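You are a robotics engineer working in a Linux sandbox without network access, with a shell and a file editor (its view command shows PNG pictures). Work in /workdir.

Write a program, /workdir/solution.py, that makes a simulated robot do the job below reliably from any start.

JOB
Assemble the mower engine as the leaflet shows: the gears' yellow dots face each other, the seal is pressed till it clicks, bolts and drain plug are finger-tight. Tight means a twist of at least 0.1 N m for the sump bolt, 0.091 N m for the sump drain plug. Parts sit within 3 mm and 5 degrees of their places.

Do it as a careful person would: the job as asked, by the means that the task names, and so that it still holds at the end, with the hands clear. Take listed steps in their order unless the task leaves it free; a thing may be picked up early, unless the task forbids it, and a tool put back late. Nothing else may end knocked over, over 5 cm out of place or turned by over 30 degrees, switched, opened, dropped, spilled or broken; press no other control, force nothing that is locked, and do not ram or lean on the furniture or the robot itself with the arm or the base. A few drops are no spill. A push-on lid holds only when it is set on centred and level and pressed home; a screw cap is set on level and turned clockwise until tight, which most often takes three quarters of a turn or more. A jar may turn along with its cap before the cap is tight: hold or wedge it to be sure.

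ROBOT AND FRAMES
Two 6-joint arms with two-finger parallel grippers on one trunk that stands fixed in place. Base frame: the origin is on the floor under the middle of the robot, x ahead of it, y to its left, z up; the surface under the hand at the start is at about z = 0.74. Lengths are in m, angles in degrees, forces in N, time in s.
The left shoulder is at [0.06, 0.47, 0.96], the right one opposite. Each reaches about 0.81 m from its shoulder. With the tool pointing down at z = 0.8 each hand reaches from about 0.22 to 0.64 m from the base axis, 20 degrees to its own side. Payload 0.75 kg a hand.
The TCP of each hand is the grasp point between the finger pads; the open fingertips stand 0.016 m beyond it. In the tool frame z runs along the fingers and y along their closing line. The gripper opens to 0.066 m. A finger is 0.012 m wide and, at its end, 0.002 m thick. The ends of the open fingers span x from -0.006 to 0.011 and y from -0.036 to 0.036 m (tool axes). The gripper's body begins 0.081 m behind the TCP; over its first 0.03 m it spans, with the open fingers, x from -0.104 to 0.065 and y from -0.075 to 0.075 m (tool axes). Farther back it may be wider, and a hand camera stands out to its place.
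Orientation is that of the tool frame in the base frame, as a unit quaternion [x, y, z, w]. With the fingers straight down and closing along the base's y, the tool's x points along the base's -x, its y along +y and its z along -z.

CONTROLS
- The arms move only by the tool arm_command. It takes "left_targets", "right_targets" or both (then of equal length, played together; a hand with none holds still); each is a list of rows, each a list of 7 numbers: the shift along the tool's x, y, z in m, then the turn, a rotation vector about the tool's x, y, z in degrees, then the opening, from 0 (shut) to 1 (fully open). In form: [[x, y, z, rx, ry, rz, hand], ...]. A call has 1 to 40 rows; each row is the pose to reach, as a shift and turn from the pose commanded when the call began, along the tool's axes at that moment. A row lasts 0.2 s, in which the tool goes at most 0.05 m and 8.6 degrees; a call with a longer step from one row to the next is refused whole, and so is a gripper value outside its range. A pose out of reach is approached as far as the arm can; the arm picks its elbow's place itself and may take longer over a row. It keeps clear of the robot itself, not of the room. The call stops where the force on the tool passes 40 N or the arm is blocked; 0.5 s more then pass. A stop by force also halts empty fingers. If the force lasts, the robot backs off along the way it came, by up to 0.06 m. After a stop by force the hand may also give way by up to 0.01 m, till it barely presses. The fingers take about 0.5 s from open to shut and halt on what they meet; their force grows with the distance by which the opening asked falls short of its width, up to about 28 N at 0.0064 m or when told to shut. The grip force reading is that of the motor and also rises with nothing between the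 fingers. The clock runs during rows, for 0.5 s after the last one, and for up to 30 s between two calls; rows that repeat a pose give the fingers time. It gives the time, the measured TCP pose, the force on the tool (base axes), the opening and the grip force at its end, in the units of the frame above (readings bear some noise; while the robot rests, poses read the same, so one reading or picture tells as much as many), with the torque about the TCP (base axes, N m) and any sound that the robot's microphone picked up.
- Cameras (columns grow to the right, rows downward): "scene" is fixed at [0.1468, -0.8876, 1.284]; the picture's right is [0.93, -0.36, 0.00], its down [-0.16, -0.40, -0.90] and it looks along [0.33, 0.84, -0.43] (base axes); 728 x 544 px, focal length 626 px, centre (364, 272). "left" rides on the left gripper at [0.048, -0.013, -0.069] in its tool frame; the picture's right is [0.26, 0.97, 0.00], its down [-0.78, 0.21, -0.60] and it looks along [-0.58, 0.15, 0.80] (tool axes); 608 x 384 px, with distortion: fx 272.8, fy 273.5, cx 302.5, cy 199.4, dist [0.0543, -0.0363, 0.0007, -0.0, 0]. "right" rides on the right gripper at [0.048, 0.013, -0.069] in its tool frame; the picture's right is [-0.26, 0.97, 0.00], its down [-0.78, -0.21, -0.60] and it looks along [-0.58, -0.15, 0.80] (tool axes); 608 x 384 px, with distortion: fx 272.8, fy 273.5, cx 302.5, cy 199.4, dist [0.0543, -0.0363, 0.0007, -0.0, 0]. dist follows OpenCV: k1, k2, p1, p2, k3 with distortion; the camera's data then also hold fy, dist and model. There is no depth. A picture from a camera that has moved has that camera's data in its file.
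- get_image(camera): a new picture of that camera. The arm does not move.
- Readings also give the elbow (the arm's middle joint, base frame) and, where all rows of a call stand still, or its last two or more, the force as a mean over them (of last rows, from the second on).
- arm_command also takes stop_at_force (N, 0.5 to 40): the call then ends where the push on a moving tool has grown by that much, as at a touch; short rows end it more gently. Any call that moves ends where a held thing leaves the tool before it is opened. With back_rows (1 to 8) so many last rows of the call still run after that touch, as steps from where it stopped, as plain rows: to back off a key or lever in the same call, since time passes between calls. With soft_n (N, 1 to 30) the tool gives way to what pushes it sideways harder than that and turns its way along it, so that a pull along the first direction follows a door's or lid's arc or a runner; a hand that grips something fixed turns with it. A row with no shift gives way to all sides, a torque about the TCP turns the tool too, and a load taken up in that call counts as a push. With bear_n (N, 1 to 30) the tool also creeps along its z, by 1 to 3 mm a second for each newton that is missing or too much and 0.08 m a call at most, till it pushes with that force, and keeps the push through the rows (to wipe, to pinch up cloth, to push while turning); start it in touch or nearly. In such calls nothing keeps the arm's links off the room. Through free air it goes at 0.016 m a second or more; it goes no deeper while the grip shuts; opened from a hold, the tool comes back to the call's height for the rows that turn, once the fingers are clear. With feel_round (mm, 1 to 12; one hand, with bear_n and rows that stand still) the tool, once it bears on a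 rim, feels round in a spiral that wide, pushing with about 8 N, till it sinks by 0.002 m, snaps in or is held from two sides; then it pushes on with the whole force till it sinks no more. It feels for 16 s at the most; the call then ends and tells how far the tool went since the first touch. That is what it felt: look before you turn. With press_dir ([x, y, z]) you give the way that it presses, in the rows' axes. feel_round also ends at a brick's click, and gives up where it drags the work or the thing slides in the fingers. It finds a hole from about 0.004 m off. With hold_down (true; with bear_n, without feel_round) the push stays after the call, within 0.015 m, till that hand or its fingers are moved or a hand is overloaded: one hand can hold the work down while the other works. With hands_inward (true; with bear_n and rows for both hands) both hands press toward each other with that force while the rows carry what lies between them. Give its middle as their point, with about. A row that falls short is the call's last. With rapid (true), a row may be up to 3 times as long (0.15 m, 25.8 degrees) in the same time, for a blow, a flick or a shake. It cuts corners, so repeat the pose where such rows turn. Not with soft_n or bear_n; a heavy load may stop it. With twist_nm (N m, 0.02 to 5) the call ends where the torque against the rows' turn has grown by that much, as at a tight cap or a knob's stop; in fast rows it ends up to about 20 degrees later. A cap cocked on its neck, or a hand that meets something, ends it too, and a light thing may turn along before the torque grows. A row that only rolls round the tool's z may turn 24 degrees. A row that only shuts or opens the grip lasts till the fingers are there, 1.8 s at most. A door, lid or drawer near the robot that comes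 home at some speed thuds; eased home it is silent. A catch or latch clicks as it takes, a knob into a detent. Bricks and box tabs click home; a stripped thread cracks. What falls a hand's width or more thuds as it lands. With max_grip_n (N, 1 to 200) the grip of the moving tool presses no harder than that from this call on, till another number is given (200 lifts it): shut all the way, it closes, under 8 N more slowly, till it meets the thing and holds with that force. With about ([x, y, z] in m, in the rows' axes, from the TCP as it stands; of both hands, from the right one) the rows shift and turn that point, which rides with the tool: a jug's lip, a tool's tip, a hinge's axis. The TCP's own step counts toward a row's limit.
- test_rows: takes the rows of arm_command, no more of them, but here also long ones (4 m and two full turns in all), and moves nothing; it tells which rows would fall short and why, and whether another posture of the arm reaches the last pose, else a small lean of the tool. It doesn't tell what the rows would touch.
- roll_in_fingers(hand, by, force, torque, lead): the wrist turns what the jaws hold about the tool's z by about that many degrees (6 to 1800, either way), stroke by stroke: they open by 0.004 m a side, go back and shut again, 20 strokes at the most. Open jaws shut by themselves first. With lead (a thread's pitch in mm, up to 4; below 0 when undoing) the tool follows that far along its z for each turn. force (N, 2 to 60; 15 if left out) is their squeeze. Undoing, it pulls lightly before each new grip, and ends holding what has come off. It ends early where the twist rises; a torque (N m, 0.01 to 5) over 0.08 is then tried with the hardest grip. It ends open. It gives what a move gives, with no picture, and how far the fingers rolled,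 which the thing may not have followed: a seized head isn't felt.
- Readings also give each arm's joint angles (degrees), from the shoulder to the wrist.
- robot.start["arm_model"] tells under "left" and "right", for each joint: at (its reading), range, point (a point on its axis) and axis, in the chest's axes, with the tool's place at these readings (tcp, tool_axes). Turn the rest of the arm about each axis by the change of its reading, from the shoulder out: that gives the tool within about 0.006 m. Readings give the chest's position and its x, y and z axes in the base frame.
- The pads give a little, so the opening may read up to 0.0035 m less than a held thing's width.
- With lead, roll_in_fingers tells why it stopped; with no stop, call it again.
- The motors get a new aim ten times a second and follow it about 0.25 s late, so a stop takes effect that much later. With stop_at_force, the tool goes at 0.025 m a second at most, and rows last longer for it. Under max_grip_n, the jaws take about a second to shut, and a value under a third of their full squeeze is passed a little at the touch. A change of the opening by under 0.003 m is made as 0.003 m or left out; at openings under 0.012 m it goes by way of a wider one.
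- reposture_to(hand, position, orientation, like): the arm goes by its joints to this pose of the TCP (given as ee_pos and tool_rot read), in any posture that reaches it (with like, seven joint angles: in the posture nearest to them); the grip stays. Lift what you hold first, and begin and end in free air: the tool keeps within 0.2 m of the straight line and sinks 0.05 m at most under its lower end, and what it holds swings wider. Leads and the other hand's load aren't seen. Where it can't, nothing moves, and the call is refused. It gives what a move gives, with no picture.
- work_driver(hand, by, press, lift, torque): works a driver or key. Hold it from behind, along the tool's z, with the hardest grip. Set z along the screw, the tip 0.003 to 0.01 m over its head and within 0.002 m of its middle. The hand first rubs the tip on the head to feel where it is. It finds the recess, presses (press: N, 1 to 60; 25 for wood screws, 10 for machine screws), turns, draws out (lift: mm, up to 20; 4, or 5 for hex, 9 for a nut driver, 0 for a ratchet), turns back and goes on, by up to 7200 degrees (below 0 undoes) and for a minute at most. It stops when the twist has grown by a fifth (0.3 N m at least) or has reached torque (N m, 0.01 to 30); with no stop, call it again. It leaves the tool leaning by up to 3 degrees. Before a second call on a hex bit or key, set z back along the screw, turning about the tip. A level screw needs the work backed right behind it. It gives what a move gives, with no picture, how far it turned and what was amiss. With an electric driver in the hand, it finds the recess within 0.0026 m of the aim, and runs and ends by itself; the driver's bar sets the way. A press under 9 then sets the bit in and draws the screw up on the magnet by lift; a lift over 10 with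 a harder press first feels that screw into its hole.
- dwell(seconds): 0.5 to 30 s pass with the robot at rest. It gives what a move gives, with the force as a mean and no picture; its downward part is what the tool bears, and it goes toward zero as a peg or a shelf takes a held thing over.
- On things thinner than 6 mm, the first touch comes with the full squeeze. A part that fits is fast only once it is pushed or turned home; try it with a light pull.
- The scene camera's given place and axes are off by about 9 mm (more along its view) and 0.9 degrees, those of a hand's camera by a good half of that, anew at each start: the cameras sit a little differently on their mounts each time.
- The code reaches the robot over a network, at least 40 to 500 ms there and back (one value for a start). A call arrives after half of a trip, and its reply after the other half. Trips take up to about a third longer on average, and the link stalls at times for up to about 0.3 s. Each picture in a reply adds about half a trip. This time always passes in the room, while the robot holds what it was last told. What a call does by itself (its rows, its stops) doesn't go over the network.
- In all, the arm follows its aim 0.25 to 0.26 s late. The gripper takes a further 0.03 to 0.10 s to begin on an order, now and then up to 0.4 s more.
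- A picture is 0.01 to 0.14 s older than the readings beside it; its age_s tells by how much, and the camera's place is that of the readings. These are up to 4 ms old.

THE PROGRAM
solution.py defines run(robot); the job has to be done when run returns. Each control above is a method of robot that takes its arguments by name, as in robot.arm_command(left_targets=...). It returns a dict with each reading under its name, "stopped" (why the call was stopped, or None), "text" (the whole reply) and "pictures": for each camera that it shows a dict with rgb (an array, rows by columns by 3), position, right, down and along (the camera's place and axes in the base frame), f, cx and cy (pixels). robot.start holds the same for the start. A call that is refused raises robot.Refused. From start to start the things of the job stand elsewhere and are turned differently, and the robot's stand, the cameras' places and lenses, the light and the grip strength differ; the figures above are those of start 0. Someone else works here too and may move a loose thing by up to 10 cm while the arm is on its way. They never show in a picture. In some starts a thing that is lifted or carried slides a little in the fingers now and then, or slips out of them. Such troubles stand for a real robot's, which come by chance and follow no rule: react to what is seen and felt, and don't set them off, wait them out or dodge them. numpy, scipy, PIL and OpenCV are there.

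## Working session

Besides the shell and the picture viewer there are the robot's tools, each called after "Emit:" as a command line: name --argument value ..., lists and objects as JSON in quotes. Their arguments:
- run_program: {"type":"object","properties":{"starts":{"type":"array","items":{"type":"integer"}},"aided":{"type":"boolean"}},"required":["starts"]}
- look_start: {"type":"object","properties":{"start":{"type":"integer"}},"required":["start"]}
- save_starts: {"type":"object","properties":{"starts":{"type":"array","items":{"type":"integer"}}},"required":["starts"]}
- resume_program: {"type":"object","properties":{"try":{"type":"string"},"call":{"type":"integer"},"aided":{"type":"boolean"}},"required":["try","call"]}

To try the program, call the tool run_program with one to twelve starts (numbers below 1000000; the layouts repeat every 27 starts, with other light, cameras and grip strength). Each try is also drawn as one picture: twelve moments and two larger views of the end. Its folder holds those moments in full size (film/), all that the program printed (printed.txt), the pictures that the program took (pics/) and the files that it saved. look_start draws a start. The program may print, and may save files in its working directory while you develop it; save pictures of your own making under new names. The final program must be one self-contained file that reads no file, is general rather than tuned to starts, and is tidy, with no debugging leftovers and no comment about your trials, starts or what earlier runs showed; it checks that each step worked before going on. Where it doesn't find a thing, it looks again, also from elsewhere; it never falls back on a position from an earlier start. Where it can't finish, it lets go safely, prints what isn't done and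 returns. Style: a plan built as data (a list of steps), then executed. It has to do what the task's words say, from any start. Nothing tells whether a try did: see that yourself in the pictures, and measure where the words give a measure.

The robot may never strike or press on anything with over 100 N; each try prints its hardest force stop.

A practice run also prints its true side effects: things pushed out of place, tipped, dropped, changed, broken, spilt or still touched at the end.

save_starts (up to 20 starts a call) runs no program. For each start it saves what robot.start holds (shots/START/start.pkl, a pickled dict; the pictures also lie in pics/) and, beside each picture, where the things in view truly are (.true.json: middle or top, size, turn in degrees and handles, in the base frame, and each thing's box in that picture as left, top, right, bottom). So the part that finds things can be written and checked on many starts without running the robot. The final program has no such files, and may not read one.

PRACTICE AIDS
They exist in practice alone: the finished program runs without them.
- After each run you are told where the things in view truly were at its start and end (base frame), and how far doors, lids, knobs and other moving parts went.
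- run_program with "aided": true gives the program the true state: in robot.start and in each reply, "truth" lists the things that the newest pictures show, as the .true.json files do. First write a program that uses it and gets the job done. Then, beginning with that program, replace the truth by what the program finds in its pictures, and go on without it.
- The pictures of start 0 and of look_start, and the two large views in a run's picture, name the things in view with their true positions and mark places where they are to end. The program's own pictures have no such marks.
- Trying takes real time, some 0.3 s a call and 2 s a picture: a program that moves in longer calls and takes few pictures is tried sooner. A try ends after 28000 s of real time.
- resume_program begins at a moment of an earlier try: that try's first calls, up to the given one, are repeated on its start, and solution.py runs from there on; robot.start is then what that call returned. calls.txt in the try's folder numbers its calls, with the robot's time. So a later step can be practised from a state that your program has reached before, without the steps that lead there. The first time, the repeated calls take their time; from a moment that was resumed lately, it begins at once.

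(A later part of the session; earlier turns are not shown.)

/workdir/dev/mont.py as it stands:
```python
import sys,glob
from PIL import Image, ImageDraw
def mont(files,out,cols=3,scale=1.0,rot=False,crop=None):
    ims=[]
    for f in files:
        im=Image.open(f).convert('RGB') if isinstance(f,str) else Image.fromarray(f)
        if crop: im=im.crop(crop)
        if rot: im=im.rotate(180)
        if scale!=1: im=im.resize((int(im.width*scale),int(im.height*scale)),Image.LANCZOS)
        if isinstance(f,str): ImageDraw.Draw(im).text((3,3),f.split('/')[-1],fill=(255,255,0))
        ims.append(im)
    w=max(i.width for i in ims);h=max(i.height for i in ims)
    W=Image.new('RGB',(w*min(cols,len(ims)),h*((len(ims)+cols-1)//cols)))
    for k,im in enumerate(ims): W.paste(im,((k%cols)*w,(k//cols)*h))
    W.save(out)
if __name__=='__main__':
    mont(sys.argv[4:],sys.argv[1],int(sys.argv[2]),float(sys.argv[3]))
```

```bash
cd /workdir/dev; cat src/g_find.py
```

```text
# ---------------------------------------------------------------------------- finding things

# Chromas against that of the bench, and how widely each strays.
GREY, BLUE, GREEN = (-0.24, -0.25, 0.13), (-0.85, -0.72, 0.4), (-0.7, 0.12, 0.3)
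YELLOW, RED, WOODEN = (-0.05, 0.52, 0.2), (0.3, -0.2, 0.3), (-0.03, 0.08, 0.2)

# How a kind looks: its colour, how many times it repeats in a turn (0: round), the leans (degrees)
# at which it comes to rest, the score of its edges when it fits, and the radius (mm) of its dot.
Looks = namedtuple('Looks', 'colour repeats leans score dot', defaults=(0,))
LOOKS = {
    'crankcase': Looks(GREY, 1, (0,), 0.78), 'leaflet': Looks(GREY, 1, (0,), 0.7), 'cover': Looks(GREY, 1, (0,), 0.78),
    'gasket': Looks(GREEN, 1, (0,), 0.85), 'camshaft': Looks(GREY, 1, (0, 49.5, 126), 0.55, 34),
    'pulley': Looks(YELLOW, 0, (0,), 0.79), 'bearing': Looks(RED, 0, (0,), 0.85), 'washer': Looks(YELLOW, 0, (0,), 0.88),
    'sleeve': Looks(BLUE, 0, (0, 90), 0.8), 'timing gear': Looks(GREY, 1, (0,), 0.55, 16.6), 'seal': Looks(GREY, 0, (0,), 0.86),
    'governor gear': Looks(GREY, 2, (0,), 0.45), 'plug': Looks(YELLOW, 6, (0, 104, 55), 0.58),
    'rack': Looks(WOODEN, 1, (0,), 0.85), 'gasket stand': Looks(WOODEN, 2, (0,), 0.75), 'washer stand': Looks(WOODEN, 2, (0,), 0.65),
    'bolt': Looks(GREY, 6, (82,), 0.58), 'dowel': Looks(GREY, 0, (0, 90), 0.65),
}
FIXTURES = ('crankcase', 'leaflet', 'rack', 'gasket stand', 'washer stand')
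KEYED, THREADED, BROAD = ('timing gear', 'camshaft', 'gasket', 'cover'), ('bolt', 'plug'), ('gasket', 'cover')
SLIM = ('sleeve', 'dowel', 'bolt', 'plug')
EVERYTHING = [*LOOKS, 'bolt', 'bolt', 'bolt', 'dowel']
NEXT_TEETH = np.arange(-8, 9) * DEG


def feet(kind):
    """The points of a part that have to find their holes or pins."""
    return np.c_[DOWELS_AT, [0, 0]] * MM if kind in BROAD else np.zeros((1, 3))


def likeness(tint, colour):
    u, v = tint[..., 0] - colour[0], tint[..., 1] - colour[1]
    # Bare metal may mirror a bluish light.
    bluish = np.clip(-0.4 * u - 0.92 * v, 0, 0.15 * (colour is GREY))
    return np.exp(-((u + 0.4 * bluish) ** 2 + (v + 0.92 * bluish) ** 2) / (2 * colour[2] ** 2))


def set_on_bench(thing):
    """The thing, turned as it is, resting on the bench with its middle over the origin."""
    return thing.at(shifted(thing.T, [*-thing.middle[:2], BENCH - thing.points(3000)[:, 2].min()]))


class Plan:
    """The bench from above, layer by layer: the level edges and the colours that the pictures agree on."""

    def __init__(self, views, corner, size):
        self.views, self.corner, self.shape = views, np.array(corner), np.round(np.divide(size, 2 * MM)).astype(int) * 2
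        self.layers, self.open = {}, np.ones(self.shape, np.float32)

    def cells(self, points):
        return np.round((points[..., :2] - self.corner) / MM).astype(np.int32)

    def bench(self):
        """The corners of the bench's top, by its colour and its edges."""
        layer, options = self.layer(0, 2), []
        wood = np.clip(layer[..., 2] * 8 + 1, -1, 1) * np.any(layer != 0, -1)
        for turn in np.arange(-2, 2.1, 0.4) * DEG:
            corners = np.array([(1, 1), (1, -1), (-1, -1), (-1, 1)]) * BENCH_SIZE / 2 @ rot_z(turn)[:2, :2].T
            inside, sides = np.zeros((2, 321, 521), np.float32)
            cells = np.round(corners[:, ::-1] / (2 * MM)).astype(np.int32) + [260, 160]
            cv2.fillConvexPoly(inside, cells, 1)
            for k in range(4):
                cv2.line(sides, cells[k - 1], cells[k], (-1) ** k)
            score = sum(cv2.filter2D(image, -1, kernel / np.abs(kernel).sum(), borderType=cv2.BORDER_CONSTANT)
                        for image, kernel in ((wood, inside), (layer[..., 0], sides)))
            options.append((score.max(), corners + self.corner + np.array(np.unravel_index(score.argmax(), score.shape)) * 2 * MM))
        return max(options, key=lambda option: option[0])[1]

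    def restrict(self, outline, inside):
        """From now on looks only well inside a convex outline, or well outside it."""
        mask = cv2.fillConvexPoly(np.zeros(self.shape, np.uint8), cv2.convexHull(self.cells(outline)[:, ::-1].copy()), 1)
        self.open *= mask if inside else 1 - cv2.dilate(mask, np.ones((7, 7)))

    def layer(self, height, cell=1):
        """Edges as vectors of twice their angle, and tints, at this many millimetres."""
        if (height, cell) not in self.layers:
            self.layers[height, cell] = self.gather(height) if cell == 1 else \
                cv2.GaussianBlur(self.layer(height), (0, 0), 1.2)[::cell, ::cell] * np.float32([2, 2, 1, 1])
        return self.layers[height, cell]

    def gather(self, height):
        total = np.zeros((*self.shape, 5), np.float32)
        for view in self.views:
            over = view.eye[2] - BENCH - height * MM
            first, last = (np.clip((view.eye[:2] + k * over - self.corner) / MM, 0, self.shape).astype(int) for k in (-1.3, 1.3))
            if (last - first).min() < 8:
                continue
            corner = self.corner + first * MM
            top, valid = view.plan_view(corner, last - first, MM, BENCH + height * MM)
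            smooth = cv2.GaussianBlur(np.sqrt(top + np.float32(6)) @ Sighting.BLEND.T, (0, 0), 0.7)
            dx, dy = (cv2.Sobel(smooth, cv2.CV_32F, k, 1 - k, scale=1 / 8) for k in (0, 1))
            xx, xy, yy = (np.einsum('ijk,ijk->ij', a, b) for a, b in ((dx, dx), (dx, dy), (dy, dy)))
            x, y = (((corner[k] - view.eye[k] + np.arange((last - first)[k]) * MM) / over) ** 2 for k in (0, 1))
            weight = (valid / (1 + x[:, None] + y) ** 3 / over ** 2).astype(np.float32)
            share = weight / (xx + yy + 0.1)
            total[first[0]:last[0], first[1]:last[1]] += np.dstack(
                [(yy - xx) * share, -2 * xy * share, view.tint(top)[..., :2] * weight[..., None], weight])
        return total[..., :4] / (total[..., 4:] + 0.1)

    def match(self, thing, cell):
        """How well a thing's edges and colour fit with it over each cell instead of over the origin."""
        half = int(thing.radius / MM / cell) + 8

        def stamp(points, values):
            kernel = np.zeros((2 * half + 1,) * 2, np.float32)
            np.add.at(kernel, tuple(np.round(points[:, :2] / MM / cell).astype(int).T + half), values)
            return kernel

        def layer_of(points):
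            return int(np.median(points[:, 2] - BENCH) / MM / 4 + 0.5) * 4

        points, along = thing.shape.outline(carry(inverse(thing.T), thing.middle + UP))
        points, along = carry(thing.T, points), along @ thing.T[:3, :3].T
        height = layer_of(points)
        near = np.abs(points[:, 2] - BENCH - height * MM) < 6 * MM
        layer, angle = self.layer(height, cell), 2 * bearing(along[near].T)
        body = thing.points(20000)
        inside = (stamp(body[np.abs(body[:, 2] - BENCH - height * MM) < 10 * MM], 1) > 0).astype(np.float32)
        whole = (stamp(body, 1) > 0).astype(np.float32)
        around = cv2.dilate(whole, np.ones((3, 3)), iterations=5) - cv2.dilate(whole, np.ones((3, 3)))
        colour = LOOKS[thing.kind].colour
        terms = [(likeness(layer[..., 2:], colour) * (colour is not WOODEN), inside / inside.sum() - 0.8 * around / around.sum()),
                 (layer[..., 0], stamp(points[near], np.cos(angle) / len(angle))),
                 (layer[..., 1], stamp(points[near], np.sin(angle) / len(angle)))]
        mask = self.open[::cell, ::cell]
        return mask * sum(cv2.filter2D(image * mask, -1, kernel, borderType=cv2.BORDER_CONSTANT) for image, kernel in terms)

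    def guesses(self, kind, tilt, known):
        """The likeliest poses of a kind at one lean, apart from where known things are."""
        looks, size = LOOKS[kind], Thing(kind, pose()).radius
        cell = 2 if size > 30 * MM else 1
        if looks.dot and not tilt:
            turns = np.arange(3) * 1.35 / looks.dot
        elif tilt or (looks.repeats and size > 20 * MM):
            turns = np.arange(0, 2 * np.pi / (1 if tilt else looks.repeats), np.clip(4 * MM / size, 2.5 * DEG, 15 * DEG))
        else:
            turns = [0.0]
        trials = [set_on_bench(Thing(kind, pose(rotation=rot_z(turn) @ rot_y(tilt)))) for turn in turns]
        best, which = -1.0, 0
        for i, trial in enumerate(trials):
            score = self.match(trial, cell)
            best, which = np.maximum(best, score), np.where(score > best, i, which)
        peaks = np.argwhere((best == cv2.dilate(best, np.ones((13, 13)))) & (best > 0.1))
        for peak in peaks[np.argsort(-best[tuple(peaks.T)])]:
            trial, place = trials[which[tuple(peak)]], self.corner + peak * cell * MM
            if overlap(trial.at(shifted(trial.T, [*place, 0 if kind in FIXTURES else 14 * MM])), known) < 0.3:
                yield trial.at(shifted(trial.T, [*place, 0]))


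def overlap(thing, others):
    """The share of a thing that lies in others."""
    points = thing.points(150)
    inside = np.zeros(len(points), bool)
    for other in others:
        if other is not thing and norm(other.middle - thing.middle) < other.radius + thing.radius:
            inside |= other.holds(points)
    return inside.mean()


def rests_on(thing, other):
    covered = np.any([thing.holds(other.points() + UP * rise * MM) for rise in range(1, 8)], axis=0)
    return thing.middle[2] > other.middle[2] + MM and covered.mean() > 0.015


def tints(points, sights, others):
    """The mean tint at each of these points with how often it is washed out by glare, and which of them are seen."""
    total, count = np.zeros((len(points), 4)), np.zeros(len(points))
    for s in sights:
        seen = visible(points, s.view, others)
        rgb = sample(s.view.rgb, s.view.project(points[seen]))
        total[seen] += np.c_[s.view.tint(rgb), rgb.max(1) > 245]
        count += seen
    return total / np.maximum(count, 1)[:, None], count > 0


def spun(T, angle):
    return T @ pose(rotation=rot_z(angle))


def face_dot(thing, sights, others):
    """Turns a gear's pose so that its dot lies on the spot that is brighter and yellower than both its sides."""
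    turns, radius = np.arange(0, 360, 2) * DEG, LOOKS[thing.kind].dot
    ring = np.c_[circle(radius * MM, count=180), np.full(180, thing.shape.faces[:, 2].min() + MM)]
    tint, seen = tints(carry(thing.T, ring), sights, others)
    shine, aside = np.where(seen, tint[:, 1] + tint[:, 2], -np.inf), round(5.5 / radius / (2 * DEG))
    sides = np.maximum(np.roll(shine, aside), np.roll(shine, -aside))
    dot = np.maximum(shine - np.maximum(sides, np.median(shine[seen]) if seen.any() else 0) - 0.15, 0)
    peak = turns[(dot + np.roll(dot, 1) + np.roll(dot, -1)).argmax()]
    near = wrap(turns - peak)
    weight = dot * (np.abs(near) < 4.5 / radius)
    face_dot.last = dot.max(), dot[np.abs(near) > 8 / radius].max()  #dev
    return spun(thing.T, peak + (weight @ near) / (weight.sum() + 1e-9)), dot.max() > 0.1


def rate(thing, sights, others):
    """About 1 for a thing whose edges and colour the pictures show."""
    looks = LOOKS[thing.kind]
    body = thing.shape.faces if lean(thing.T) < 0.3 else thing.shape.cloud[::len(thing.shape.cloud) // 150 | 1]
    tint, seen = tints(carry(thing.T, body) + 0.5 * MM * UP, sights, [o for o in others if o is not thing])
    colour = np.maximum(likeness(tint, looks.colour), 0.7 * tint[:, 3])[seen].mean() if seen.any() else 0.0
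    thing.parts = search([thing.T], sights)[1], colour  #dev
    return search([thing.T], sights)[1] / looks.score * min(1.0, 0.3 + colour / (0.7 if looks.colour is not RED else 0.5))


def fit(thing, views, others, reach=4 * MM, rises=(0,), respin=True):
    """The thing where the pictures show it, within reach of where it is thought to be."""
    looks, fitted = LOOKS[thing.kind], thing.at(thing.T)
    others = [o for o in others if o is not thing]
    lying, grain = lean(thing.T) > 20 * DEG, max(MM, reach / 5)
    sights = sightings(fitted, views, others, reach + max(rises) + thing.radius / 5)
    if not sights:
        return fitted
    poses = [fitted.T]
    if lying or (looks.repeats and not looks.dot and thing.radius > 20 * MM):
        poses = [turned(fitted.T, rot_z(k * grain / thing.radius), thing.middle) for k in range(-3, 4)]
    if respin and looks.dot:
        poses = [spun(T, k * 0.6 / looks.dot) for T in poses for k in range(-3, 5)][::3 if lying else 2]
    fitted.T, _ = search(poses, sights, lattice(reach, grain, rises), grain)
    dotted = True
    for _ in range(2):
        if respin and looks.dot:
            fitted.T, dotted = face_dot(fitted, sights, others)
        elif respin and looks.repeats > 1 and looks.colour is not WOODEN:
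            turns = np.arange(0, 360 / looks.repeats, 12) * DEG
            fitted.T, _ = search([spun(fitted.T, turn) for turn in turns], sights, lattice(MM, MM))
        sights = sightings(fitted, views, others)
        if looks.dot:
            fitted.T, _ = search([spun(fitted.T, turn) for turn in NEXT_TEETH], sights, lattice(0.5 * MM, 0.5 * MM))
        raised = len(sights) > 1 and (lying or fitted.T[2, 3] > BENCH + MM)
        likely = freedom((2, 2, 1.5 if raised else 0.2), (2, 2, 3) if raised else (0, 0, 3 * bool(looks.repeats)))
        if lying and looks.repeats:
            likely = np.vstack([likely, np.r_[0, 0, 0, fitted.T[:3, 2] * 4 * DEG]])
        fitted.T = refine(fitted.T, sights, likely)
    fitted.score = rate(fitted, sights, others) * (1.0 if dotted else 0.7)
    return fitted


def perches(gasket):
    """The poses of the gasket on its seat, and with either eye or both on top of a dowel."""
    yield gasket.T
    first, second = carry(gasket.T, feet(gasket.kind))
    for (one, other), roll in itertools.product(np.array([(11, 0), (0, 11), (11, 11)]) * MM, np.arange(-8, 9, 4) * DEG):
        along = unit(second - first + UP * (other - one))
        yield shifted(turned(gasket.T, rot(along * roll) @ righting(unit(second - first), along), first), UP * one)


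def fit_on_axis(thing, views, others, highest):
    """The thing where the pictures show it: in its place, or up to so much above it."""
    if thing.kind == 'gasket':
        poses, turns = perches(thing), np.arange(-3, 4) * DEG
        steps, grain, likely = lattice(6 * MM, 1.5 * MM), 2 * MM, freedom((3, 3, 3), (3, 3, 2))
    else:
        poses = [shifted(thing.T, UP * rise) for rise in np.arange(0, highest + 3 * MM, 6 * MM)]
        turns = NEXT_TEETH if thing.kind in KEYED else np.arange(0, 60 if thing.kind in THREADED else 1, 10) * DEG
        steps, grain = lattice(0.5 * MM, 0.5 * MM, np.arange(-3, 4) * MM), MM
        likely = freedom((0.4, 0.4, 2), (0.2, 0.2, 2 * bool(LOOKS[thing.kind].repeats)))
    fits = []
    for T in poses:
        seen = thing.at(T)
        sights = sightings(seen, views, others, 12 * MM)
        if thing.kind == 'washer' and T[2, 3] > thing.T[2, 3] + 10 * MM:
            # It may hang askew on the shaft.
            tilts = [T @ pose(rotation=rot(level(way * DEG) * tilt * DEG)) for way in range(0, 360, 30) for tilt in (8, 16)]
            seen.T = refine(search([T, *tilts], sights, steps, grain)[0], sights, freedom((1.5, 1.5, 2), (6, 6, 0)), (5, 3, 2, 1.5))
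        else:
            seen.T = refine(search([spun(T, turn) for turn in turns], sights, steps, grain)[0], sights, likely)
        seen.score = rate(seen, sightings(seen, views, others), others) - 0.04 * bool(fits)
        fits.append(seen)
    return max(fits, key=lambda seen: seen.score)


def find(plan, kind, count, known):
    """The best fitting things of a kind, best first, that do not lie in known things or in each other."""
    size = Thing(kind, pose()).radius
    fits, found = [], []
    for tilt in LOOKS[kind].leans:
        for guess in itertools.islice(plan.guesses(kind, tilt * DEG, known), count + (3 if size > 80 * MM else 12 if size > 20 * MM else 20)):
            thing = fit(guess, plan.views, known)
            if kind not in FIXTURES and (thing.score < 0.93 or overlap(thing, known) > 0.1):
                fits.append(fit(guess, plan.views, known, rises=np.arange(0, 25, 2) * MM))
                fits[-1].score *= 0.95
            fits.append(thing)
            found = []
            for thing in sorted(fits, key=lambda t: -t.score):
                if overlap(thing, known + found) < 0.3 and not any(other.surrounds(thing.middle) for other in known + found):
                    found.append(thing)
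            if sum(thing.score > 0.85 for thing in found) >= count:
                return found
    return found


def facing_robot(leaflet):
    """The leaflet is found by its foot, which looks the same from behind."""
    return leaflet if leaflet.T[0, 0] > 0 else leaflet.at(turned(leaflet.T, rot_z(np.pi), leaflet.middle))


def stand_under(gasket):
    return Thing('gasket stand', pose([*carry(gasket.T, [3 * MM, -25 * MM, 0])[:2], BENCH], rot_z(bearing(gasket.T[:, 0]))))


def find_all(views, kinds, known, bench=None, corner=(0.2, -0.7), size=(0.72, 1.4)):
    """Things of these kinds beside the known ones, and the bench's outline."""
    plan, found = Plan(views, corner, size), []
    bench = plan.bench() if bench is None else bench
    plan.restrict(bench + unit(bench - bench.mean(0)) * 12 * MM, inside=True)
    for kind in sorted(set(kinds), key=list(LOOKS).index):
        for leaflet in (thing for thing in known + found if thing.kind == 'leaflet'):
            plan.restrict(leaflet.points(20000), inside=False)
        count = list(kinds).count(kind)
        if kind == 'gasket stand':
            fits = [fit(stand_under(thing), views, known + found) for thing in found if thing.kind == 'gasket']
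        else:
            fits = find(plan, kind, count, known + found)
        report(kind, count, fits)  #dev
        found += [facing_robot(thing) if kind == 'leaflet' else thing
                  for thing in fits[:count] if thing.score > (0.65 if kind in FIXTURES else 0.55)]
    return found, bench
```

```bash
cd /workdir/dev; cat lib.py | head -150; cat build.py; cat sol.sh lg.sh
```

```text
"""dev loader: execs the src parts into this module"""
import glob as _g, os as _os, sys, pickle, time
for _f in sorted(_g.glob('/workdir/dev/src/*.py')):
    exec(compile(open(_f).read(), _f, 'exec'))
np.set_printoptions(precision=2, suppress=True, linewidth=220)
sys.path.insert(0, '/workdir/dev')
from mont import mont
class FakeRobot:
    def __init__(s, start): s.start = start
def dump_views(views, arms, name, **more):
    out = []
    for v in views:
        d = dict(v.__dict__); d['arm'] = v.arm.hand; out.append({k: x for k, x in d.items() if not k.startswith('_')})
    pickle.dump(dict(views=out, arms={a.hand: dict(errors=a.errors, mount=a.mount, **({'tips': a.tips, 'wood': a.wood})) for a in arms}, **more), open(name, 'wb'))
def load_views(name):
    D = pickle.load(open(name, 'rb'))
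    R = FakeRobot(pickle.load(open('/workdir/shots/0/start.pkl', 'rb')))
    A = {h: Arm(R, h) for h in ('left', 'right')}
    for h, a in A.items(): a.__dict__.update(D['arms'][h])
    V = []
    for d in D['views']:
        v = View.__new__(View); v.__dict__.update(d); v.arm = A[d['arm']]; V.append(v)
    for a in A.values():
        if a.wood is None and any(v.arm is a for v in V): a.wood = wood_colour([v for v in V if v.arm is a])
    return A, V, D
def overlay(v, things, p, half, n=300, gamma=.7, others=()):
    """crop around p with the things' visible edges drawn"""
    uv0=v.project(np.array(p,float));r=half/((p-v.eye)@v.T[:3,2])*v.focal[0];k=n/(2*r)
    M=np.array([[k,0,n/2-k*uv0[0]],[0,k,n/2-k*uv0[1]]]);im=cv2.warpAffine(v.rgb,M,(n,n),flags=cv2.INTER_CUBIC)
    im=(255*(im/255)**gamma).astype(np.uint8)
    for t in things:
        s=Sighting(t,v,[o for o in list(things)+list(others) if o is not t],0)
        for u in v.project(carry(t.T,s.points))@M[:,:2].T+M[:,2]:
            if abs(u).max()<5000: cv2.circle(im,tuple(int(x) for x in np.round(u*8)),6,(255,0,255),-1,cv2.LINE_AA,3)
    return im

NAMES={'timing gear':'timing gear','camshaft':'camshaft','governor gear':'governor gear','governor sleeve':'sleeve','thrust washer':'washer','ball bearing':'bearing','dowel pin':'dowel','sump gasket':'gasket','sump cover':'cover','drive pulley':'pulley','oil seal':'seal','sump drain plug':'plug','sump bolt':'bolt'}
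def all_truth(n):
    import json
    out=[]
    for f in _g.glob('/workdir/shots/%d/pics/*.true.json'%(n%27)):
        t=json.load(open(f))
        for e in (t if isinstance(t,list) else t['things']):
            if e['name'] in NAMES and not any(o['name']==e['name'] and norm(np.subtract(o['centre'],e['centre']))<.004 for o in out): out.append(e)
    return out

def report(kind,count,F): pass
def load_shop(n,robot=None):
    A,V,D=load_views(f'/workdir/data/s{n}.pkl');K,bench=pickle.load(open(f'/workdir/data/k{n}.pkl','rb'))
    S=Shop(robot or A['left'].robot)
    for a in S.arms: a.__dict__.update(D['arms'][a.hand]); a.wood=A[a.hand].wood
    S.things=[facing_robot(Thing(*k)) if k[0]=='leaflet' else Thing(*k) for k in K if not(n==2 and k[0]=='gasket stand')];S.bench=bench;S.views=V
    for v in V: v.arm=[a for a in S.arms if a.hand==v.arm.hand][0]
    return S
SCALE=np.repeat([MM,DEG],3)
LOG=dict(calls=0,t=0,n=0,robot=None)
def fmt(a):
    if isinstance(a,(float,np.floating)): return '%.2f'%a
    if isinstance(a,np.ndarray): return '['+' '.join('%.1f'%x for x in a.ravel())+']'
    if isinstance(a,Hold): return 'H(%g,%g,%g)'%(a.floor,a.roll,a.askew)
    if isinstance(a,tuple): return '('+' '.join(map(fmt,a))+')'
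    return str(a)
def note(*a,view=None,things=()):
    tag=''
    if view is not None:
        LOG['n']+=1;tag=' #%d'%LOG['n'];_os.makedirs('v',exist_ok=True)
        d={k:x for k,x in view.__dict__.items() if k not in('hidden',)};d['arm']=view.arm.hand;d['wood']=view.arm.wood
        pickle.dump((d,[(t.kind,t.T) for t in things],a[0]),open('v/%d.pkl'%LOG['n'],'wb'))
    open('log.txt','a').write('%4d %5.0f '%(LOG['calls'],LOG['t'])+' '.join(map(fmt,a))+tag+'\n')
class Spy:
    """counts calls, logs stops and sounds"""
    def __init__(s,robot): s.r=robot;s.start=robot.start;s.Refused=robot.Refused;LOG['robot']=s;s.truth=None
    def __getattr__(s,name):
        def call(**k):
            if LOG['calls']>LOG.get('cap',2300): note('CAPPED');raise SystemError('capped')
            try: r=getattr(s.r,name)(**k)
            except s.Refused as e: note('REFUSED',name,str(e)[:200]);raise
            LOG['calls']+=1;LOG['t']=r.get('t',LOG['t']);s.truth=r.get('truth') or s.truth
            for key in r:
                if (key=='stopped' or key not in s.start and 'mean' not in key and key!='truth') and r[key] and 'torque grew' not in str(r[key]) and 'allow a turn' not in key and 'stopped in' not in key and 'so far' not in key: note(key.upper(),r[key])
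            open('texts.txt','a').write('--- %d %s\n%s\n'%(LOG['calls'],name,r['text'] if name!='get_image' else ''))
            return r
        return call
class _A: pass
def load_note(run,n):
    d,th,tag=pickle.load(open(_g.glob('/workdir/runs/%s/v/%d.pkl'%(run,n))[0],'rb'));v=View.__new__(View);v.__dict__.update(d);v.arm=_A();v.arm.wood=d['wood'];v.arm.hand=d['arm']
    v.hide([carry(v.tool,c) for c in finger_corners(v.width)]);return v,[Thing(*t) for t in th],tag
def start_number(): return int(_os.getcwd().split('start')[-1])
def save_state(S,name):
    keys=('errors','tips','wood','mount','aim','sure','opening','leads','q','width')
    pickle.dump(dict(arms=[{k:getattr(a,k) for k in keys} for a in S.arms],things=[(t.kind,t.T,S.mounted.index(t)+1 if t in S.mounted else 0) for t in S.things],bench=S.bench,calls=LOG['calls'],surveys=S.surveys),open(name,'wb'))
def load_state(name,robot):
    D=pickle.load(open(name,'rb'));S=Shop(FakeRobot(pickle.load(open('/workdir/shots/0/start.pkl','rb'))));S.robot=robot;S.bench=D['bench'];LOG['calls']=D['calls'];S.surveys=D.get('surveys',1)
    for a,d in zip(S.arms,D['arms']): a.__dict__.update(d);a.robot=robot
    S.busy=None
    n=start_number() if 'start' in _os.getcwd() else int(name.split('start')[1].split('/')[0])
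    S.views=load_views('/workdir/data/s%d.pkl'%n if _os.path.exists('/workdir/data/s%d.pkl'%n) else _os.path.dirname(name)+'/survey1.pkl')[1]
    for v in S.views: v.arm=[a for a in S.arms if a.hand==v.arm.hand][0]
    for k,T,m in sorted(D['things'],key=lambda e:e[2]):
        S.things.append(Thing(k,T))
        if m: S.mounted.append(S.things[-1])
    return S
def keep(S,views):
    dump_views(views,S.arms,'survey%d.pkl'%S.surveys)
    pickle.dump(([(k.kind,k.T,k.score) for k in S.things],S.bench),open('known%d.pkl'%S.surveys,'wb'))
T0=time.time()
def true_note(S,i):
    p=S.mounted[-1].middle;E=[e for e in LOG['robot'].truth or [] if NAMES.get(e['name'])==PLAN[i].kind and norm(np.subtract(e['centre'],p))<.03]
    for e in E: note('true',PLAN[i].kind,'z %.1f'%(e['centre'][2]/MM-p[2]/MM),'yaw',e['yaw'],'tilt',e['tilt'],'engine %.1f'%(bearing(S.place_of(PLAN[0],0)[:,0])/DEG))
def drive(robot,state=None,steps=range(17)):
    """dev driver: from a saved state (resume), the saved survey of this start, or a new survey"""
    import traceback
    n=start_number();fails=0
    if state: S=load_state('/workdir/runs/%s.pkl'%state,Spy(robot))
    elif _os.path.exists('/workdir/data/k%d.pkl'%n):
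        S=load_shop(n,Spy(robot));S.surveys=1
        for a in S.arms: a.resume(); a.follow(a.paced(np.linspace(a.q,station(a,*PARK),20),1.)+[station(a,*PARK)])
    else:
        S=Shop(Spy(robot));S.get_ready();note('ready',len(S.things),*[(t.kind,t.score) for t in S.things if t.score<.85])
    for i in steps:
        note('=====',i,PLAN[i].kind,'real %d cpu %d'%(time.time()-T0,time.process_time()));save_state(S,'s%d.pkl'%i)
        try: S.carry_out(len(S.mounted),PLAN[i]);true_note(S,i)
        except Exception as e:
            note('FAIL',e if isinstance(e,Trouble) else traceback.format_exc()[-700:]);print('failed',i,PLAN[i].kind,e);fails+=1
            if fails>2 or i==9 or isinstance(e,SystemError): return S
            try: S.free_hands()
            except Trouble: return S
    note('===== end');save_state(S,'s%d.pkl'%(i+1));S.park(S.arms);return S
def trace(a):
    open('trace.txt','a').write(' '.join('%.5f'%x for x in np.r_[LOG['calls'],a.side,a.q,a.aim,a.force,a.reply[a.hand+'_wrist_torque'],a.burden])+'\n')
def begin(robot):
    S=load_shop(start_number(),Spy(robot));S.surveys=1
    for a in S.arms: a.resume(); a.follow(a.paced(np.linspace(a.q,station(a,*PARK),20),1.)+[station(a,*PARK)])
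    return S
def room_test(robot):
    import traceback
    S=begin(robot);note('===== 0 room');LOG["cap"]=480
    try: S.make_room();S.free_hands()
    except Exception as e: note('FAIL',traceback.format_exc()[-700:]);return
    note('===== end',*[(t.kind,t.middle/MM,S.easiest(t).cost) for t in S.loose if t.kind not in BROAD and S.easiest(t).cost>6]);S.park(S.arms)
"""concatenates src/*.py into /workdir/solution.py without the dev lines"""
import glob,re,py_compile
text=''.join(open(f).read() for f in sorted(glob.glob('/workdir/dev/src/*.py')))
lines=[l for l in text.split('\n') if not l.rstrip().endswith('#dev')]
open('/workdir/solution.py','w').write('\n'.join(lines))
py_compile.compile('/workdir/solution.py',cfile='/tmp/sol.pyc',doraise=True)
print(len(lines),'lines; longest',max(map(len,lines)))
#!/bin/bash
# sol.sh 'python body of run'
cat > /workdir/solution.py <<X
import sys; sys.path.insert(0,'/workdir/dev')
import os; os.environ['OMP_NUM_THREADS']=os.environ['OPENBLAS_NUM_THREADS']='1'
from lib import *
def run(robot):
    $1
X
#!/bin/bash
# lg.sh RUN [from-step [to-step]] [grep -v pattern]
awk -v a=${2:-0} -v b=${3:-99} '/=====/{s=($4=="end")?99:$4} s>=a&&s<=b' /workdir/runs/$1/log.txt | grep -v "JOINTS ALLOW\|torque grew" | grep -v "${4:-zzzz}" | sed 's/-0\.0\([] ]\)/0\1/g; s/ 0\.0\([] ]\)/ 0\1/g; s/\[0\.0 /[0 /; s/^ *//; s/^\([0-9]*\) *[0-9]* /\1 /' | cut -c1-${W:-140}
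```

```bash
cd /workdir; grep -n '=====' runs/064_start134/printed.txt | head -20; W=170 dev/lg.sh 064_start134 6 8 'haul\|bear \|stock\|stroke' | head -60
```

```text
442 ===== 6 dowel real 1537 cpu 109
442 pick dowel right 4.17 H(9.5,0,0) 0.00
446 recognise dowel [0 0.2 0 0.0 0 0.0] 0.94 #51
451 at grip [-0.1 -0.2 -0.6 0.2 -0.4 -0.1]
452 recognise dowel [0.1 -0.2 0 0.0 0 0.0] 1.03 #52
453 shut 8.60 31.70 [-0.3 0 1.1 0 -0.4 0.2]
455 measure dowel [-0.3 -0.2 -0.3 0.1 0.7 0] 0.93 8.60 #53
457 measure dowel [0 0 -0.2 0.1 0.9 0] 0.95 8.60 #54
459 down [-0.2 -0.4 0 -0.1 -0.1 -0.3]
463 recognise dowel [-0.3 0.4 0 0.0 0 0.0] 1.11 #55
463 pick dowel left 1.17 H(9.5,0,0) 0.00
467 recognise dowel [0.2 -0.3 0 0 0.0 0] 1.16 #56
477 at grip [0.3 -0.9 0.3 0.3 0.2 0]
478 recognise dowel [-0.2 0 0 0 0.0 0] 1.14 #57
479 shut 8.60 31.30 [0 0 -0.2 0 0.2 -0.1]
481 measure dowel [0.3 0.2 -0.3 0 1.3 0] 1.18 8.60 #58
483 slid? 0.88 1.04 [-0.6 -0.4 10.3 0.1 -7.2 -0.1]
483 measure dowel [0.1 -0.1 0.2 0.1 0 0] 0.88 8.60 #59
485 measure dowel [0.2 -0.1 0 0.1 0.8 0] 1.00 8.60 #60
489 over mouth [-0.7 0.7 -2.9 0.3 0.1 -0.5]
490 dipped -3.36 [0.8 0.7 0 0 -0.3 -0.4] [-1.3 0.4 5.1]
502 seated 0.56 [0.6 0.8 0 -0.2 0.1 0.2] [1.4 -2.1 -0.8]
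506 gauge dowel [-0.1 -0.3 1.0 0 0 -40.2] 0.99 1.16 #61
506 stand left 0.00 0.00
509 touched [1.0 -0.6 2.0 0.1 -0.2 0] [0.7 -0.1 4.9]
518 pressed [1.5 -0.8 1.2 0 -0.3 0] [1.5 -1.4 33.4]
521 gauge dowel [0 -0.4 1.3 0 0 -40.2] 1.34 1.15 #62
521 ===== 7 dowel real 1733 cpu 114
521 pick dowel right 13.26 H(9.5,0,0) 40.00
525 recognise dowel [0.1 -0.3 0 0.0 0 0.0] 0.97 #63
530 at grip [0 0.1 -0.6 0.5 0 0.4]
531 recognise dowel [0.2 0.4 0 0.0 0 0.0] 0.94 #64
532 shut 8.60 32.00 [-0.9 0 0.6 0.2 0 -0.3]
534 slid? 0.66 1.13 [4.4 -0.4 7.5 0.2 16.4 -0.1]
534 measure dowel [4.4 -0.4 7.5 0.2 16.4 -0.1] 1.13 8.60 #65
536 slid? 0.64 1.08 [4.4 -0.6 7.7 0.4 16.4 -0.2]
536 measure dowel [4.4 -0.6 7.7 0.4 16.4 -0.2] 1.08 8.60 #66
539 measure dowel [0.3 0.2 0 0.0 0.5 0] 1.13 8.60 #67
540 over mouth [-0.8 -0.7 -3.6 -0.4 0.5 -0.1]
541 dipped -4.52 [-0.2 0.3 0 0.2 0.2 -0.1] [-2.7 -3.9 5.6]
551 seated 0.50 [-0.2 -0.1 0 -0.1 -0.1 -0.2] [3.5 3.6 -1.3]
555 gauge dowel [0.8 -0.7 3.2 0 0 5.2] 3.23 0.81 #68
555 stand right 2.67 0.00
557 gauge dowel [0.6 -0.7 12.7 0 0.0 5.2] 12.72 0.70 #69
557 stand left 4.51 0.00
561 gauge dowel [0.7 -0.7 6.9 0 0.0 5.2] 6.88 0.64 #70
561 stand right 1.91 4.00
569 touched [0.1 -1.3 4.1 -0.2 0.3 0] [-6.8 -9.1 -0.8]
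573 pressed [-4.2 1.2 -4.3 -0.5 0.6 0.5] [0.5 1.8 2.7]
576 gauge dowel [-0.1 -0.7 -6.0 0 0 5.2] -5.99 0.79 #71
576 stand left 2.80 0.00
580 gauge dowel [0 -0.5 -3.6 0 0.0 5.2] -3.58 0.53 #72
580 stand right 5.15 0.00
584 gauge dowel [0.3 -0.2 -3.0 0 0.0 5.2] -2.99 0.44 #73
584 TROUBLE the dowel does not show in its place
657 found (dowel [351.8 -322.2 755.0] 8.10 0.72)
657 pick dowel right 2.67 H(9.5,0,0) 2.61
659 recognise dowel [-3.3 -1.0 0 0 0.0 0] 0.49 #74
659 TROUBLE the dowel is not where it was
732 found
```

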